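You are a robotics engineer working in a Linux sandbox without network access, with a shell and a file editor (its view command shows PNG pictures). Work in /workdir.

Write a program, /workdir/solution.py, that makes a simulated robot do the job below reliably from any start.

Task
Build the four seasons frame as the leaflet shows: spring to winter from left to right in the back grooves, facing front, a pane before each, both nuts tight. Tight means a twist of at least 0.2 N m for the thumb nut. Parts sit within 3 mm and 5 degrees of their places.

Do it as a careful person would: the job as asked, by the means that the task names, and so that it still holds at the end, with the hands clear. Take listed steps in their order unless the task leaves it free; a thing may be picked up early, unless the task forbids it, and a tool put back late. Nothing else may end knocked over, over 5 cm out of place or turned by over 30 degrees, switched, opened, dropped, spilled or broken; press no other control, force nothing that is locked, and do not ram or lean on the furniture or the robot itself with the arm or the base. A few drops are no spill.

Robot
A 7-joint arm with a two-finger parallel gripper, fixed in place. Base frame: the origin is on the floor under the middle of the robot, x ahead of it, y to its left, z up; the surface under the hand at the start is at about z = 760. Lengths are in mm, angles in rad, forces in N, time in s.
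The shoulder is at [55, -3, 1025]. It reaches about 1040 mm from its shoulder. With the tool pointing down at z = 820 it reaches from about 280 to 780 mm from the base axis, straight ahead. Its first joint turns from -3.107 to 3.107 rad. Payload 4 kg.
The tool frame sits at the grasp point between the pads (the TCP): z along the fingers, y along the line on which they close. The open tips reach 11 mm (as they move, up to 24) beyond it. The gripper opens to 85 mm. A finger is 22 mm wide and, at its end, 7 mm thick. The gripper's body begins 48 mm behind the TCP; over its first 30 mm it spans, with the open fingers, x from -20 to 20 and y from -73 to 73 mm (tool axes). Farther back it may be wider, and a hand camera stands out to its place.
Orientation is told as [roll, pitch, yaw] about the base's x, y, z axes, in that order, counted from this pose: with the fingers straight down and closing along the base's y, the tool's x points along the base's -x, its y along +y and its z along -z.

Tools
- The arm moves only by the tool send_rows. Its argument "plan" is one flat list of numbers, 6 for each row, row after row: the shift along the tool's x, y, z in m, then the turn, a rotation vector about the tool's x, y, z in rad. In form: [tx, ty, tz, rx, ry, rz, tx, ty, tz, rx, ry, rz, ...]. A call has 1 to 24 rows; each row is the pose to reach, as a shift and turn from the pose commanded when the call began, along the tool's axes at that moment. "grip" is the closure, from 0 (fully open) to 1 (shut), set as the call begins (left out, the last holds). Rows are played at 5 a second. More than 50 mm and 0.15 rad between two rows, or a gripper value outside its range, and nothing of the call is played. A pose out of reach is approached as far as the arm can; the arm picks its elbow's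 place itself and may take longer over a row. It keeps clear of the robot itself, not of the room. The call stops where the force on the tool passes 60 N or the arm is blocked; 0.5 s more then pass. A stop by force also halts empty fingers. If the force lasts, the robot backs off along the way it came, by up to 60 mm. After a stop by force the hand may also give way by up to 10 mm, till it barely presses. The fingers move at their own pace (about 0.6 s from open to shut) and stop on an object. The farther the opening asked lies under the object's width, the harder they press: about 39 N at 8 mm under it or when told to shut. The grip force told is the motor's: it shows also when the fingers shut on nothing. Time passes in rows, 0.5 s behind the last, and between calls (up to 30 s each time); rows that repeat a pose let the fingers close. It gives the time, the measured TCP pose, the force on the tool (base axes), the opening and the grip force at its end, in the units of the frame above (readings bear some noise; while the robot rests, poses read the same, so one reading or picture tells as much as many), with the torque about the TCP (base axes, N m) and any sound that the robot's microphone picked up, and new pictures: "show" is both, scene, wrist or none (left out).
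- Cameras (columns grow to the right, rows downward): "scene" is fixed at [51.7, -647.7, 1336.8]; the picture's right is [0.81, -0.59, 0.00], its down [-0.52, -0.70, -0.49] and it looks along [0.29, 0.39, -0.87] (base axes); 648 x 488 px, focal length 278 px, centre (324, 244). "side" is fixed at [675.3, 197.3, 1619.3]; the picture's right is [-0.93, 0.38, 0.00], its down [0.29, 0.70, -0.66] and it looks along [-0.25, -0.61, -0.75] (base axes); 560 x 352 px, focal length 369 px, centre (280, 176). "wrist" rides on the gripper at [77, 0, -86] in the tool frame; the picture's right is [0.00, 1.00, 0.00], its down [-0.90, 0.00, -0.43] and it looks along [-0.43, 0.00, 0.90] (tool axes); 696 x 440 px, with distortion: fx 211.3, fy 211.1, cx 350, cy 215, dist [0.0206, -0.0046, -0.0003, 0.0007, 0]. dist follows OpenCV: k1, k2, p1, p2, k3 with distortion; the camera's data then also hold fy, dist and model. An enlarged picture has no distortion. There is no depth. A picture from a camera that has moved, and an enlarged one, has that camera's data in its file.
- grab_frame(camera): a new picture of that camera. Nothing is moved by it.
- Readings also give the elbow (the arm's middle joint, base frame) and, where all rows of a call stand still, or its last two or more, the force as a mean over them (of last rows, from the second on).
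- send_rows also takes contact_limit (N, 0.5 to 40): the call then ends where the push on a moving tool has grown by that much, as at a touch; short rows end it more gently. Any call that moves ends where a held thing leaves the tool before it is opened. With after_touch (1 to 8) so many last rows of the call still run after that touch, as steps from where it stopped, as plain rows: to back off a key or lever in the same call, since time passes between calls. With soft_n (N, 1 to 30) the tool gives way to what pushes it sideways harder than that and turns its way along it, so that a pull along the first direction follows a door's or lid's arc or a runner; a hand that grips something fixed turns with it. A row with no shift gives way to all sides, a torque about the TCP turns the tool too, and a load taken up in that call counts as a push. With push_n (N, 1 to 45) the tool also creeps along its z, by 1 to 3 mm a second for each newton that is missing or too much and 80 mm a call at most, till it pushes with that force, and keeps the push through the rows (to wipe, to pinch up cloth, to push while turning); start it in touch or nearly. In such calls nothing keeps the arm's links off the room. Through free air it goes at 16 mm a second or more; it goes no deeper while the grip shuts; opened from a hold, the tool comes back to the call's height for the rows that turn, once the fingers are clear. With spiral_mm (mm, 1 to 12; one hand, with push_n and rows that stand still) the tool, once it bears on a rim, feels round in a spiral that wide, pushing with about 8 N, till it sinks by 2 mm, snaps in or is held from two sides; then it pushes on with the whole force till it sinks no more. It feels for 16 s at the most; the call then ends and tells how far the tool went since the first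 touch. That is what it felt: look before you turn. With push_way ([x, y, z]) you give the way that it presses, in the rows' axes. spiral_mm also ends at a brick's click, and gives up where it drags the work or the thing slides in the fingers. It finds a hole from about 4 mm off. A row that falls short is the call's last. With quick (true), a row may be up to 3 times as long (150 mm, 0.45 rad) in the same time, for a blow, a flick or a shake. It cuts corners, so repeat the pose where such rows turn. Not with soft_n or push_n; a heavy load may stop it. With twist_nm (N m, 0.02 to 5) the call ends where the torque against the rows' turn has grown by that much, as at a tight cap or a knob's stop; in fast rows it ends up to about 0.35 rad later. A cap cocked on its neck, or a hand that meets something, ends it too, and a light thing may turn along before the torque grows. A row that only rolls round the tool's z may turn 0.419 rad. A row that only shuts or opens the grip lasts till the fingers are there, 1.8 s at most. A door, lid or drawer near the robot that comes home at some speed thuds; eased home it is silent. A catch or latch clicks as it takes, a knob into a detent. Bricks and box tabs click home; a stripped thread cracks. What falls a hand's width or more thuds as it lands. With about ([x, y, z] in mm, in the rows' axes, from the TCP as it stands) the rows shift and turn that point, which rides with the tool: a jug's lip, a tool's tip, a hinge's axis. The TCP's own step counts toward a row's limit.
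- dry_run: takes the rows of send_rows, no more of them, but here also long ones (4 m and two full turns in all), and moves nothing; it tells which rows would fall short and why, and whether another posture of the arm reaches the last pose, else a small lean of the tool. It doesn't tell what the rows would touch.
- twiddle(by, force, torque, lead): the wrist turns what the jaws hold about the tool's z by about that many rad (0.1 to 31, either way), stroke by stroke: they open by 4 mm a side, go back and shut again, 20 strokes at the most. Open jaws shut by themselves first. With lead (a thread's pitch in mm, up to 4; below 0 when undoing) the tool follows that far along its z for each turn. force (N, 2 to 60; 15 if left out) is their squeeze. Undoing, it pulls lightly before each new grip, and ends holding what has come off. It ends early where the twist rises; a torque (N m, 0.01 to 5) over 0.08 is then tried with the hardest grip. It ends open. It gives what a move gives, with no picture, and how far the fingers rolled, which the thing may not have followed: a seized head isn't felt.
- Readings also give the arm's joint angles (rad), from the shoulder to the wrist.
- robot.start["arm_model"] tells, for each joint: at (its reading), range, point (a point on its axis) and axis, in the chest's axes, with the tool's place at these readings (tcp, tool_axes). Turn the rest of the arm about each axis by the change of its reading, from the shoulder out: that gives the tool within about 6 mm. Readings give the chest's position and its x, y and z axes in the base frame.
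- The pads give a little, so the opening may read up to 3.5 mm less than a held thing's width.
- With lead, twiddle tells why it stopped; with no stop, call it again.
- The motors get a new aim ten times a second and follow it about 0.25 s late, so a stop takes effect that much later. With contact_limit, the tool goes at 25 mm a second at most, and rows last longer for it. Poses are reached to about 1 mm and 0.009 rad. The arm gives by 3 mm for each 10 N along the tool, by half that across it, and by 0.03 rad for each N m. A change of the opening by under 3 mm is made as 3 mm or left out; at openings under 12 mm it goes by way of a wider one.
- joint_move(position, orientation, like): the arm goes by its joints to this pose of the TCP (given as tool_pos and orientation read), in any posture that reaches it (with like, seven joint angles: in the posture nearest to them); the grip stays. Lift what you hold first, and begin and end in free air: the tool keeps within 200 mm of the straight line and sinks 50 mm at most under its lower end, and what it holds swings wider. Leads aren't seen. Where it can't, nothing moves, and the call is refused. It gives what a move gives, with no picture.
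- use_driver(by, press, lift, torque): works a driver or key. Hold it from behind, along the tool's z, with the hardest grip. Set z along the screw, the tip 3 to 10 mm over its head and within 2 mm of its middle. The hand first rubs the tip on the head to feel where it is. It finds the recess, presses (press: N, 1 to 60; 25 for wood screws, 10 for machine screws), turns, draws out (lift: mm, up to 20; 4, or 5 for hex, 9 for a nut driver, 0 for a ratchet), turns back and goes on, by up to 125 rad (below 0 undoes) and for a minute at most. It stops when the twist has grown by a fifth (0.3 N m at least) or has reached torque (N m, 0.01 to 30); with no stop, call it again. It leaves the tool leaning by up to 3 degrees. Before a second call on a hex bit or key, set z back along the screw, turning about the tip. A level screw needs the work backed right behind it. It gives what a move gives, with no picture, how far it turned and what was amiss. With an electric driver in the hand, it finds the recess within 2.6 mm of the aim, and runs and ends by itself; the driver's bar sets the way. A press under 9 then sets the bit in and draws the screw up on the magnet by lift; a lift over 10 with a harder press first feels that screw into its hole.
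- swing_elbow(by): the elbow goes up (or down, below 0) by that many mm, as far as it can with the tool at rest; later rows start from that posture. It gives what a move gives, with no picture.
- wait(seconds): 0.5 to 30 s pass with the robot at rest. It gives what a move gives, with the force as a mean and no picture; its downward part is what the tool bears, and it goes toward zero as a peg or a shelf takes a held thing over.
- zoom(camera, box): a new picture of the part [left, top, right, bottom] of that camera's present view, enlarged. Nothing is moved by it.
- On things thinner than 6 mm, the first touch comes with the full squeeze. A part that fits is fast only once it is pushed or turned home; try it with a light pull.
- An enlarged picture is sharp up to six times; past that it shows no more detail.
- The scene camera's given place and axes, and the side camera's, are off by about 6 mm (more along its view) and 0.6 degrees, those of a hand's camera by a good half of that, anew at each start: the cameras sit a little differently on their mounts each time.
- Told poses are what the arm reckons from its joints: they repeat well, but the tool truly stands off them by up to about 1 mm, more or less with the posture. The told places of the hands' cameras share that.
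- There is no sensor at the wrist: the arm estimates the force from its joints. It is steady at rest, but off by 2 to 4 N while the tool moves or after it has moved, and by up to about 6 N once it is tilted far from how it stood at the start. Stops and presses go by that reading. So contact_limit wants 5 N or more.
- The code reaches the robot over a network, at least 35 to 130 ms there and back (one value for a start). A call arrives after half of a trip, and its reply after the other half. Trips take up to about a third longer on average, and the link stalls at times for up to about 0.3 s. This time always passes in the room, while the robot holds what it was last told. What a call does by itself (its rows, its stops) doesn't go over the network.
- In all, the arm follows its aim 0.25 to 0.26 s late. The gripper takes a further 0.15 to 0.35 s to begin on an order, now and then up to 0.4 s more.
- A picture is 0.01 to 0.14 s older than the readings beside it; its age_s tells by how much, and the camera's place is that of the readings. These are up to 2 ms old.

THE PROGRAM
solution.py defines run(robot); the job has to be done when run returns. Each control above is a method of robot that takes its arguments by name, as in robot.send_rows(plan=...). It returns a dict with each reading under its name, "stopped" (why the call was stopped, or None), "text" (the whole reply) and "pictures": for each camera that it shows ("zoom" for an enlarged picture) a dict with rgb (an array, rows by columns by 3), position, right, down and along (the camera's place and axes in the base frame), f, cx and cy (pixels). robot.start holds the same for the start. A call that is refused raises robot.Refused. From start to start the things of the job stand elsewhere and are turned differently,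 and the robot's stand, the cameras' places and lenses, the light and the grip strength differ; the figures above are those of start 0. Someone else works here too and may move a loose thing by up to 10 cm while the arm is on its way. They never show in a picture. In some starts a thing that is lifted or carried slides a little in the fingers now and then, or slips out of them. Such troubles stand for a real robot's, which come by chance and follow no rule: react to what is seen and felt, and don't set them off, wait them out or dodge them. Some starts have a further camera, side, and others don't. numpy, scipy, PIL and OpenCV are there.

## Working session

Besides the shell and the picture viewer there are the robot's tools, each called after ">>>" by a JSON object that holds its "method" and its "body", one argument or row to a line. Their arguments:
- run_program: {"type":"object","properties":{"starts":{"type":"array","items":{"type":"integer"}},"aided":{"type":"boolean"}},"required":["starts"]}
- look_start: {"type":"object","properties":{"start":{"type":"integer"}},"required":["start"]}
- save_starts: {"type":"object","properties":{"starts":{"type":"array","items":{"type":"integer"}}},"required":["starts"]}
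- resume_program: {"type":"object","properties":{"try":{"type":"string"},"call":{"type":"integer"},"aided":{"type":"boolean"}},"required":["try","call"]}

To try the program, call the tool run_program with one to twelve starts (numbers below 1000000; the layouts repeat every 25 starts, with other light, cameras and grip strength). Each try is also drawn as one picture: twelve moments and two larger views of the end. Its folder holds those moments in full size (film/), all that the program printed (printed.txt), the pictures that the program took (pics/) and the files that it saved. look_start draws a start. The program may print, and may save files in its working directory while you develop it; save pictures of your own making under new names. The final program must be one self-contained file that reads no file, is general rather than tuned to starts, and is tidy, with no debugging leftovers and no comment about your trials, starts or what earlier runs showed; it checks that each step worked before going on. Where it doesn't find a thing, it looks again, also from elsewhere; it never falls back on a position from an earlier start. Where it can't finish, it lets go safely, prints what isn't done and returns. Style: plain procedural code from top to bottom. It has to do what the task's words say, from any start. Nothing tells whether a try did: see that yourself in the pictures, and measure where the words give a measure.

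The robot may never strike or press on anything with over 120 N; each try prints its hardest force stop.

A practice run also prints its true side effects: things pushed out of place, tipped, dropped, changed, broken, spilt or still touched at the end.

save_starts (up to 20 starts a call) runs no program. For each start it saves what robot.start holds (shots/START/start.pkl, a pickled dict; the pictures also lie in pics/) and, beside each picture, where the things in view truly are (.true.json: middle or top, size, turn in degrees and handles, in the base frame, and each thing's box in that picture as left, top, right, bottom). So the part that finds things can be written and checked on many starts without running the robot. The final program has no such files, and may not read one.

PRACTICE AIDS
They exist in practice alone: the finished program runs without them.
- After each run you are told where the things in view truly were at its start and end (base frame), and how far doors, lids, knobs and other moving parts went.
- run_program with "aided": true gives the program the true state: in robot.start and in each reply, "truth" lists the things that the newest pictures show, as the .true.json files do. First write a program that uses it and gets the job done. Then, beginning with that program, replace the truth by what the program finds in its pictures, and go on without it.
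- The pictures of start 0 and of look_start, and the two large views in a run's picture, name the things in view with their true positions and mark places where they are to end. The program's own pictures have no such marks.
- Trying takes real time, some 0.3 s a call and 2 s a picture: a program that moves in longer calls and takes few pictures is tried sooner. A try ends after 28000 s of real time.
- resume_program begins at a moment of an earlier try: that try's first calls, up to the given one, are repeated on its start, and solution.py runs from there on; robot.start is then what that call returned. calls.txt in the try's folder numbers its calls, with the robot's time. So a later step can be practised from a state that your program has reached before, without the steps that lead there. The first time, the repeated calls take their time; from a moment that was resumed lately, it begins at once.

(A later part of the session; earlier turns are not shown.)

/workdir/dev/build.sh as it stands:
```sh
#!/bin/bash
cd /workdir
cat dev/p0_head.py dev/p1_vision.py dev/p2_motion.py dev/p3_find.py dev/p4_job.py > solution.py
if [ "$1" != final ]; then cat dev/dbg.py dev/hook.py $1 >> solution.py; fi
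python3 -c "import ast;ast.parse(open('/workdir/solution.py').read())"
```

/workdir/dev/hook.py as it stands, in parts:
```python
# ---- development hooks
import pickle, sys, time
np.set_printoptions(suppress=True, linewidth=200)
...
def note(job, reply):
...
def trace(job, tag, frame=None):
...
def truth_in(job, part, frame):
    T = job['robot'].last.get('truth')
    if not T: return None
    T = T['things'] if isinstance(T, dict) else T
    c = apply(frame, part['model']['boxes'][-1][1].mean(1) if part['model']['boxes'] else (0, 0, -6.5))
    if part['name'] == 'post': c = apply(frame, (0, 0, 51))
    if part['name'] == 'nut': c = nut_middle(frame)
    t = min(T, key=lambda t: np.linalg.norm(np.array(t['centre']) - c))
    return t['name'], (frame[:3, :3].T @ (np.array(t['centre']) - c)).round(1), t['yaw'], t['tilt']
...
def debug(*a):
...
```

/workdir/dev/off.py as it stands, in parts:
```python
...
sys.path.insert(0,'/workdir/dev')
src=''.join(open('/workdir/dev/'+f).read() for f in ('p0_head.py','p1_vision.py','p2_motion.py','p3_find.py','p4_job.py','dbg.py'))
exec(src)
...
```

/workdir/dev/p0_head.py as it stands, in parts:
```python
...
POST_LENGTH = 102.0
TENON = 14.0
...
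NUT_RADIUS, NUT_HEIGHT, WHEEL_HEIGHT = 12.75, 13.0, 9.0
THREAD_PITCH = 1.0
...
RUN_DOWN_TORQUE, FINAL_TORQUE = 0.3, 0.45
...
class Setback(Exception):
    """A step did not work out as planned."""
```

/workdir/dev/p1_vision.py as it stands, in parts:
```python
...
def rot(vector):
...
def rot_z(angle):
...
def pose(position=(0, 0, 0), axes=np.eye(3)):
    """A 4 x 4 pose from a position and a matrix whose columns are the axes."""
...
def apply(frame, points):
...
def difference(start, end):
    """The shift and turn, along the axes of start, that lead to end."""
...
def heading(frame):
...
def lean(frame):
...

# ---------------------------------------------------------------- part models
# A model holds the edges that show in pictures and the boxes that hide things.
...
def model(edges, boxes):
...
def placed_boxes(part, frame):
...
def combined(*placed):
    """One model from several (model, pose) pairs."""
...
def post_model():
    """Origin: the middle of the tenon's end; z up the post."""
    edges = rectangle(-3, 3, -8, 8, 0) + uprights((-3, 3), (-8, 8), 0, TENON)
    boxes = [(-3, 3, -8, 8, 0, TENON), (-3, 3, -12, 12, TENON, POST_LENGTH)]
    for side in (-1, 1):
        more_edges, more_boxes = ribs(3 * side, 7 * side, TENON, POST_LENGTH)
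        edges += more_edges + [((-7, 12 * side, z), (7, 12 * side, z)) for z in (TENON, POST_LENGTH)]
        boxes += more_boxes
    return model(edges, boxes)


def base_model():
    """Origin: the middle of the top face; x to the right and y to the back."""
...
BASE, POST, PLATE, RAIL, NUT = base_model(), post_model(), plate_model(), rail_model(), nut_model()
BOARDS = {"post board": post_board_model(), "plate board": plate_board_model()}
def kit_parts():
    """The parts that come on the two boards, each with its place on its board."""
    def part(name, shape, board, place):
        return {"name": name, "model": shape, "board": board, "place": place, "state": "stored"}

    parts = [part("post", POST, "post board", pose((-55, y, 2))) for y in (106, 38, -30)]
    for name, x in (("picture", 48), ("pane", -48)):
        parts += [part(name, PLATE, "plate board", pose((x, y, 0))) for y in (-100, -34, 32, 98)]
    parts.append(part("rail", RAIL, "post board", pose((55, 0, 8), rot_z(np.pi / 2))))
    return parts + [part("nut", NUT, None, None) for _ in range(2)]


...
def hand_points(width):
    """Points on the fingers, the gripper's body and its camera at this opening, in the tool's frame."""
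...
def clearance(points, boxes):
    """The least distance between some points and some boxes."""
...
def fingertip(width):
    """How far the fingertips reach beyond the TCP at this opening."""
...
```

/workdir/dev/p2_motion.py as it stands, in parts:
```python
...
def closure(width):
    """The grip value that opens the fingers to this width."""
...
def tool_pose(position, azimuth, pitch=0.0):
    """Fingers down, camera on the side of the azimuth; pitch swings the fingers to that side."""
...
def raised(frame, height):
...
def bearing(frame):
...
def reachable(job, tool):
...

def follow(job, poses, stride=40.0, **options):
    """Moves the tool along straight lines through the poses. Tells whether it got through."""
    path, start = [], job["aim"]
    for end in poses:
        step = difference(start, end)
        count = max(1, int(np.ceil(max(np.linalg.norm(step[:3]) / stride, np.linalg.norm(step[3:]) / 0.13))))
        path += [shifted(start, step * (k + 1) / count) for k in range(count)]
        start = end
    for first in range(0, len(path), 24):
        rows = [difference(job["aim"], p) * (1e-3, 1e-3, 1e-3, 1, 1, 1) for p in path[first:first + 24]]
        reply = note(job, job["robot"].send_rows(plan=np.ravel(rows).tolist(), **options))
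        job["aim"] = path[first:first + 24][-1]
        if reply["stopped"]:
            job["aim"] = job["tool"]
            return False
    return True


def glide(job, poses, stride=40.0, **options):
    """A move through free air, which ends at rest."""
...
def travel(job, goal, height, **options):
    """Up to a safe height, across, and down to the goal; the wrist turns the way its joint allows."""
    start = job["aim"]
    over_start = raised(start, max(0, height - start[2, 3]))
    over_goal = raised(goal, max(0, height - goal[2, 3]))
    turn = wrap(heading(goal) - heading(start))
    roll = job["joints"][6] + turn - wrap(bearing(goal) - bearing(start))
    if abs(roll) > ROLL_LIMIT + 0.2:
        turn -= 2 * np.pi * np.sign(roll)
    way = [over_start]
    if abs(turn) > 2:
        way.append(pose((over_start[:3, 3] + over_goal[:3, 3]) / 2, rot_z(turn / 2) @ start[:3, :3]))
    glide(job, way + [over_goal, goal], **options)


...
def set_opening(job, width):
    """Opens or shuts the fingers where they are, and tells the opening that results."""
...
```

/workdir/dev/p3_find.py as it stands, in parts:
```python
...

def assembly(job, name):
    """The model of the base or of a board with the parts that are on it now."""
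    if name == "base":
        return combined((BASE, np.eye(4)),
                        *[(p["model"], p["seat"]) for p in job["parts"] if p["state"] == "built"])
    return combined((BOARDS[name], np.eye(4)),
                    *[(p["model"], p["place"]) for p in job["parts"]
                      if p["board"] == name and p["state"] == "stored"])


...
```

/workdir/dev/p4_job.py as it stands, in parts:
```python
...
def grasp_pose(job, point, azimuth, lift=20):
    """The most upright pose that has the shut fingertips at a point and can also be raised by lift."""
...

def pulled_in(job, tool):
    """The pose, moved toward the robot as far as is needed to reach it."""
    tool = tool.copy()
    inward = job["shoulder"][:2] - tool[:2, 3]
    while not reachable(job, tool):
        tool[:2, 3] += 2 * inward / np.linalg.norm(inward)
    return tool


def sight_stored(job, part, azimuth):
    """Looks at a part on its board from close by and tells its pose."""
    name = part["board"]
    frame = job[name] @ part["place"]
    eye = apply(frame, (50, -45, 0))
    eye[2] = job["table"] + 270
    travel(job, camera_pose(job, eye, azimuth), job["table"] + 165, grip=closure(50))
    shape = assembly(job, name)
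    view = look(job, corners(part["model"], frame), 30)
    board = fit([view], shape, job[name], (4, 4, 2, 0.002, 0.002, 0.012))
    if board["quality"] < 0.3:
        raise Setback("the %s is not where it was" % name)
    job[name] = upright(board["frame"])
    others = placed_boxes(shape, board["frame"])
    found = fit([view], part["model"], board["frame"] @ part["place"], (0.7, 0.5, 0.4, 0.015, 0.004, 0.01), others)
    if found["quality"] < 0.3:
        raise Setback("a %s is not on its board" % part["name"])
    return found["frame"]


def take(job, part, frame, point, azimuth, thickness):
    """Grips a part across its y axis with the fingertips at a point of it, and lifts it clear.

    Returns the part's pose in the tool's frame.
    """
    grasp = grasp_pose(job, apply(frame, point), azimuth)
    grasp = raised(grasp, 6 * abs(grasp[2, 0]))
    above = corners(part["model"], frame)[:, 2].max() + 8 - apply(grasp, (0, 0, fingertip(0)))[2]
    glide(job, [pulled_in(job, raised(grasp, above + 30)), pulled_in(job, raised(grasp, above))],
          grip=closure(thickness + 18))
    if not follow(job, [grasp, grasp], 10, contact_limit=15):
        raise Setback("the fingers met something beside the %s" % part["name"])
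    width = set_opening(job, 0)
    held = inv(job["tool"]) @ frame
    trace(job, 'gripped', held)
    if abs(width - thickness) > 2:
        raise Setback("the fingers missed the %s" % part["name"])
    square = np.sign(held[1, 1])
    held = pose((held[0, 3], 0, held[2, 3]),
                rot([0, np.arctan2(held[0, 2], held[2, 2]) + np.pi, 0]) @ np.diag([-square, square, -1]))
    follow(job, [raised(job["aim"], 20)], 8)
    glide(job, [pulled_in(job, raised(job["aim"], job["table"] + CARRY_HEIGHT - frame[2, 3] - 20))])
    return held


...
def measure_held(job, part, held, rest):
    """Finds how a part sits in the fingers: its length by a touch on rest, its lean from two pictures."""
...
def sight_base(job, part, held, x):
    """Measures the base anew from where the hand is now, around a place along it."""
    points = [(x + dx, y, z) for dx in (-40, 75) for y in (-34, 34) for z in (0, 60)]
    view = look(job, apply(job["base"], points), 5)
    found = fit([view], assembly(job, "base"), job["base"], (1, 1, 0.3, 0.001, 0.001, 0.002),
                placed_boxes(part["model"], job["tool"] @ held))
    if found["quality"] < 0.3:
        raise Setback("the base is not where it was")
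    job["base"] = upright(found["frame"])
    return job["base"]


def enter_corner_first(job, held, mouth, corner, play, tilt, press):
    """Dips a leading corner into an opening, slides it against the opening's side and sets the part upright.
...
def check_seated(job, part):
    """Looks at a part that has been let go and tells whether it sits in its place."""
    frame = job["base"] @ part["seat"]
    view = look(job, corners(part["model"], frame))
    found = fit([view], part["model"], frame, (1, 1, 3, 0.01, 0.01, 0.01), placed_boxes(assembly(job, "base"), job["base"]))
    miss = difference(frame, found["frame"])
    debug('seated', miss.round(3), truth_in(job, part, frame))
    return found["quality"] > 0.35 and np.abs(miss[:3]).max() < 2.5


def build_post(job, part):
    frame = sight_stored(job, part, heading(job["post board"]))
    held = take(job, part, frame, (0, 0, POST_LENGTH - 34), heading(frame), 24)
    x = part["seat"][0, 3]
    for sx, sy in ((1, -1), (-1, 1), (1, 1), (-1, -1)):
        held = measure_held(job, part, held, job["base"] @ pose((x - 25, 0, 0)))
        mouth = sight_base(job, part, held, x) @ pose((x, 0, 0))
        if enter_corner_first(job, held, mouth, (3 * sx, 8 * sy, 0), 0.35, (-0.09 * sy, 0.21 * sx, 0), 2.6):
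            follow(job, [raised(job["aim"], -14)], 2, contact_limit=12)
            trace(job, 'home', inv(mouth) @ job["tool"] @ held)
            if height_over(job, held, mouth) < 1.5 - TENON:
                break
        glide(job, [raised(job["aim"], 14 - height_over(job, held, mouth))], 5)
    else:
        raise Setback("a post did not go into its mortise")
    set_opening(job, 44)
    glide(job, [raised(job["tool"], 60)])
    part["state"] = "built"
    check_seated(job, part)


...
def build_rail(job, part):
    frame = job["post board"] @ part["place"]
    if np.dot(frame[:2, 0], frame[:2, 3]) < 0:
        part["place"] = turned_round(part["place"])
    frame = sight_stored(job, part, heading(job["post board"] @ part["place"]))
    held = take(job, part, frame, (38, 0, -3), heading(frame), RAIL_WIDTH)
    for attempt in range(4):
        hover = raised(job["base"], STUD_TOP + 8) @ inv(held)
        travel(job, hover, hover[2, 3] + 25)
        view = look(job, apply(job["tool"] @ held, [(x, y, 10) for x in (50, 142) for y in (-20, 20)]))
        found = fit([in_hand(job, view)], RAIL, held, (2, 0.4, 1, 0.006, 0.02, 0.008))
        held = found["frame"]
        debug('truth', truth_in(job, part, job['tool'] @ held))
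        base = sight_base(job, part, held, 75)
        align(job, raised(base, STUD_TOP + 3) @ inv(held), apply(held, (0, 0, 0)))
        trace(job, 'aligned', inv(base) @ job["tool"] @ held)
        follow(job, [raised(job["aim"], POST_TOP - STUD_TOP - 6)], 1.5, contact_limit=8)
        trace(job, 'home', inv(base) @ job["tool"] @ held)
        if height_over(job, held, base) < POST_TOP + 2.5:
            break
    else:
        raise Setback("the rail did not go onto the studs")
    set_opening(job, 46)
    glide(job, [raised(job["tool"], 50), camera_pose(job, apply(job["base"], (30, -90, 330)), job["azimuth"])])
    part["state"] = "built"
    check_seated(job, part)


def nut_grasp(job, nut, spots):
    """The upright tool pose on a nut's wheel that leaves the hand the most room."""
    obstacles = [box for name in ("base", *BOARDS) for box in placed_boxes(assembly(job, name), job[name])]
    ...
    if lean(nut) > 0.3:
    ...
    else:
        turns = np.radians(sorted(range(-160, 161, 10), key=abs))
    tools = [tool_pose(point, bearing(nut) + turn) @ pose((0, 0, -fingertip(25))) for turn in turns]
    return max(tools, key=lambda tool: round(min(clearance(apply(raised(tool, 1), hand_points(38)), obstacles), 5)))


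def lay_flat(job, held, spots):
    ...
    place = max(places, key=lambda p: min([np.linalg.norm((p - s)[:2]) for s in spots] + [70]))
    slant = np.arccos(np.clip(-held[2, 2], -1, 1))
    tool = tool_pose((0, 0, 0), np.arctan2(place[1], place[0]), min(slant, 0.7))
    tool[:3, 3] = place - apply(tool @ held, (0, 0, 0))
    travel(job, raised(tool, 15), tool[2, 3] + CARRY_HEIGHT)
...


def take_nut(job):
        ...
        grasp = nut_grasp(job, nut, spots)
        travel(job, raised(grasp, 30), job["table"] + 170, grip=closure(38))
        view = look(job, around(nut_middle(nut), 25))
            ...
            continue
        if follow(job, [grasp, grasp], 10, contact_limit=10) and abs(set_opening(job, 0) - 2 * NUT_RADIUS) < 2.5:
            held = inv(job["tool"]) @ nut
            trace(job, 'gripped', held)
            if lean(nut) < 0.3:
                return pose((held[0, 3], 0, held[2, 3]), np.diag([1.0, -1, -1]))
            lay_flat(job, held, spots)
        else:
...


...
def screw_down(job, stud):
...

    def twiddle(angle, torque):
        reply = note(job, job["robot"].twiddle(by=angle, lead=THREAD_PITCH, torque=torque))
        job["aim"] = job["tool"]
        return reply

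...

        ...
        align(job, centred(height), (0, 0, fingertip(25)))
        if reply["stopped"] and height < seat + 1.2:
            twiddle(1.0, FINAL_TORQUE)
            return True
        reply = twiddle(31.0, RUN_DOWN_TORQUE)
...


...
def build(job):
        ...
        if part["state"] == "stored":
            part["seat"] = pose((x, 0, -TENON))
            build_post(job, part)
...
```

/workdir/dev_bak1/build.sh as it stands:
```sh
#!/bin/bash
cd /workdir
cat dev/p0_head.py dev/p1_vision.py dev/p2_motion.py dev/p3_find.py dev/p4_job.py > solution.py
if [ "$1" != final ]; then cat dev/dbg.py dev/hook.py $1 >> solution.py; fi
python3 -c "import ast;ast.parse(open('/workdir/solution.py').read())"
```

```bash
cd /workdir && for d in runs/016_*; do echo $d $(stat -c %y $d/printed.txt | cut -c12-19) $(ls -tr $d/fit*.pkl | head -1 | xargs stat -c %y | cut -c12-19); done
python3 - <<'EOF'
def sub(path, old, new):
    s=open(path).read(); assert s.count(old)==1,(path,old,s.count(old)); open(path,'w').write(s.replace(old,new))
p1,p2,p3,p4=['dev/'+f for f in('p1_vision.py','p2_motion.py','p3_find.py','p4_job.py')]
sub(p1,'''"""Origin: the middle of the tenon's end; z up the post."""''','''"""Origin: the middle of the tenon's end; z up the post and y through its two grooved sides."""''')
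sub(p1,'''        boxes += more_boxes
    return model(edges, boxes)


def base_model''','''        boxes += more_boxes
    return combined((model(edges, boxes), QUARTER_TURN))


def base_model''')
sub(p1,'''part("post", POST, "post board", pose((-55, y, 2))) for y in (106, 38, -30)]''','''part("post", POST, "post board", pose((-55, y, 2)) @ QUARTER_TURN) for y in (-30, 38, 106)]''')
sub(p1,'''pose((55, 0, 8), rot_z(np.pi / 2))))''','''pose((55, 0, 8)) @ QUARTER_TURN))''')
sub(p1,'''# ---------------------------------------------------------------- part models''','''QUARTER_TURN = pose(axes=rot_z(np.pi / 2))


# ---------------------------------------------------------------- part models''')
s=open(p4).read()
i=s.index('def pulled_in('); j=s.index('def sight_stored(')
pulled=s[i:j]; s=s[:i]+s[j:]; open(p4,'w').write(s)
sub(p2,'def follow(job',pulled+'def follow(job')
sub(p2,'''    over_start = raised(start, max(0, height - start[2, 3]))
    over_goal = raised(goal, max(0, height - goal[2, 3]))
''','''    over_start, over_goal = (pulled_in(job, raised(end, max(0, height - end[2, 3]))) for end in (start, goal))
''')
sub(p2,'''    inward = job["shoulder"][:2] - tool[:2, 3]
    while not reachable(job, tool):
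        tool[:2, 3] += 5 * inward / np.linalg.norm(inward)
    return tool
''','''    return pulled_in(job, tool)
''')
sub(p3,'''def assembly(job, name):
    """The model of the base or of a board with the parts that are on it now."""
    if name == "base":
        return combined((BASE, np.eye(4)),
                        *[(p["model"], p["seat"]) for p in job["parts"] if p["state"] == "built"])
    return combined((BOARDS[name], np.eye(4)),
                    *[(p["model"], p["place"]) for p in job["parts"]
                      if p["board"] == name and p["state"] == "stored"])
''','''def assembly(job, name, without=None):
    """The model of the base or of a board with the parts that are on it now."""
    parts = [p for p in job["parts"] if p is not without]
    if name == "base":
        return combined((BASE, np.eye(4)), *[(p["model"], p["seat"]) for p in parts if p["state"] == "built"])
    return combined((BOARDS[name], np.eye(4)),
                    *[(p["model"], p["place"]) for p in parts if p["board"] == name and p["state"] == "stored"])
''')
sub(p4,'''others = placed_boxes(shape, board["frame"])''','''others = placed_boxes(assembly(job, name, part), board["frame"])''')
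sub(p4,'''placed_boxes(assembly(job, "base"), job["base"]))
    miss''','''placed_boxes(assembly(job, "base", part), job["base"]))
    miss''')
sub(p4,'''    if not follow(job, [grasp, grasp], 10, contact_limit=15):
        raise Setback("the fingers met something beside the %s" % part["name"])
''','''    if not follow(job, [grasp, grasp], 10, contact_limit=15) or np.linalg.norm(difference(grasp, job["tool"])[:3]) > 3:
        raise Setback("the fingers did not get round the %s" % part["name"])
''')
sub(p4,'''for dx in (-40, 75) for y''','''for dx in (-70, 70) for y''')
sub(p4,'''    frame = sight_stored(job, part, heading(job["post board"]))
    held = take(job, part, frame, (0, 0, POST_LENGTH - 34), heading(frame), 24)
    x = part["seat"][0, 3]
    for sx, sy in ((1, -1), (-1, 1), (1, 1), (-1, -1)):
        held = measure_held(job, part, held, job["base"] @ pose((x - 25, 0, 0)))
        mouth = sight_base(job, part, held, x) @ pose((x, 0, 0))
        if enter_corner_first(job, held, mouth, (3 * sx, 8 * sy, 0), 0.35, (-0.09 * sy, 0.21 * sx, 0), 2.6):
''','''    frame = sight_stored(job, part, heading(job["post board"] @ part["place"]))
    held = take(job, part, frame, (0, 0, POST_LENGTH - 26), heading(frame), 14)
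    x = part["seat"][0, 3]
    sy = 1 if x >= 0 else -1
    for sx in (1, -1, 1, -1):
        held = measure_held(job, part, held, job["base"] @ pose((x, 21, 0)) @ QUARTER_TURN)
        mouth = sight_base(job, part, held, x) @ pose((x, 0, 0)) @ QUARTER_TURN
        if enter_corner_first(job, held, mouth, (8 * sx, 3 * sy, 0), 0.35, (-0.21 * sy, 0.09 * sx, 0), 2.6):
''')
sub(p4,'''    set_opening(job, 44)
    glide(job, [raised(job["tool"], 60)])
    part["state"] = "built"''','''    set_opening(job, 28)
    glide(job, [raised(job["tool"], 70)])
    part["state"] = "built"''')
sub(p4,'''pose((x, 0, -TENON))''','''pose((x, 0, -TENON)) @ QUARTER_TURN''')
sub(p4,'''    tools = [tool_pose(point, bearing(nut) + turn) @ pose((0, 0, -fingertip(25))) for turn in turns]
    return max(tools, key=lambda tool: round(min(clearance(apply(raised(tool, 1), hand_points(38)), obstacles), 5)))
''','''
    def room(tool):
        gap = clearance(apply(raised(tool, 1), hand_points(38)), obstacles)
        return round(min(gap, 5) - 10 * abs(tool[2, 0]))

    return max((grasp_pose(job, point, bearing(nut) + turn, 10) for turn in turns), key=room)
''')
sub(p4,'''        travel(job, raised(grasp, 30), job["table"] + 170, grip=closure(38))''','''        travel(job, pulled_in(job, raised(grasp, 30)), job["table"] + 170, grip=closure(38))''')
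sub(p4,'''        if follow(job, [grasp, grasp], 10, contact_limit=10) and abs(set_opening(job, 0) - 2 * NUT_RADIUS) < 2.5:
            held = inv(job["tool"]) @ nut
            trace(job, 'gripped', held)
            if lean(nut) < 0.3:
''','''        if (follow(job, [raised(grasp, 12), grasp, grasp], 10, contact_limit=10)
                and abs(set_opening(job, 0) - 2 * NUT_RADIUS) < 2.5):
            held = inv(job["tool"]) @ nut
            trace(job, 'gripped', held)
            glide(job, [raised(job["aim"], 15)], 10)
            if -held[2, 2] > np.cos(0.05):
''')
sub(p4,'''    slant = np.arccos(np.clip(-held[2, 2], -1, 1))
    tool = tool_pose((0, 0, 0), np.arctan2(place[1], place[0]), min(slant, 0.7))
''','''    slant = np.arctan2(held[0, 2], -held[2, 2])
    tool = tool_pose((0, 0, 0), np.arctan2(place[1], place[0]), np.clip(slant, -0.3, 0.7))
''')
sub(p4,'''    def twiddle(angle, torque):
        reply = note(job, job["robot"].twiddle(by=angle, lead=THREAD_PITCH, torque=torque))
''','''    def twiddle(angle, torque, **options):
        reply = note(job, job["robot"].twiddle(by=angle, lead=THREAD_PITCH, torque=torque, **options))
''')
sub(p4,'''        if reply["stopped"] and height < seat + 1.2:
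            twiddle(1.0, FINAL_TORQUE)
''','''        if reply["stopped"] and height < seat + 2.2:
            debug('before', truth_nut(job, stud))
            twiddle(1.0, FINAL_TORQUE, force=60)
            debug('after', truth_nut(job, stud))
''')
s=open('dev/hook.py').read()
s=s.replace('''import pickle, sys, time''','''import pickle, sys, time, builtins
_log = open('log.txt', 'w', buffering=1)
def print(*a):
    builtins.print(*a, file=_log)
    if str(a[0]).startswith(('SETBACK', 'ALL DONE', '!', 'Not', 'The')): builtins.print(*a)
def truth_nut(job, stud):
    T = job['robot'].grab_frame(camera='wrist').get('truth') or []
    return [(t['centre'], t['yaw']) for t in T if t['name'] == 'thumb nut' and np.linalg.norm(np.array(t['centre']) - stud[:3, 3]) < 20]''')
s=s.replace("part['model']['boxes'][-1][1].mean(1) if part['model']['boxes'] else (0, 0, -6.5))","part['model']['boxes'][-1][1].mean(1))")
open('dev/hook.py','w').write(s)
EOF
bash dev/build.sh; python3 - <<'EOF'
exec(open('/workdir/dev/off.py').read())
# sign check for lay_flat: nut leaning toward azimuth, gripped upright
az=0.3; nut=pose((0,0,0),rot_z(az)@rot([0,0.8,0])); tool=tool_pose((0,0,0),az); held=inv(tool)@nut
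sl=np.arctan2(held[0,2],-held[2,2]); print(sl,(tool_pose((0,0,0),-1.,sl)@held)[:3,2].round(3))
EOF
```

```text
runs/016_start0 08:04:19 07:12:03
runs/016_start1 08:03:29 07:11:13
runs/016_start12 07:12:23 07:11:11
runs/016_start13 07:33:15 07:11:14
runs/016_start19 08:03:32 07:12:02
runs/016_start6 08:01:03 07:11:24
0.7999999999999999 [0. 0. 1.]
```

```bash
cd /workdir
cat > dev/noscrew.py <<'EOF'
def screw_down(job, stud):
    set_opening(job, 40)
    return True
EOF
bash dev/build.sh dev/noscrew.py
```

```text
(no output)
```

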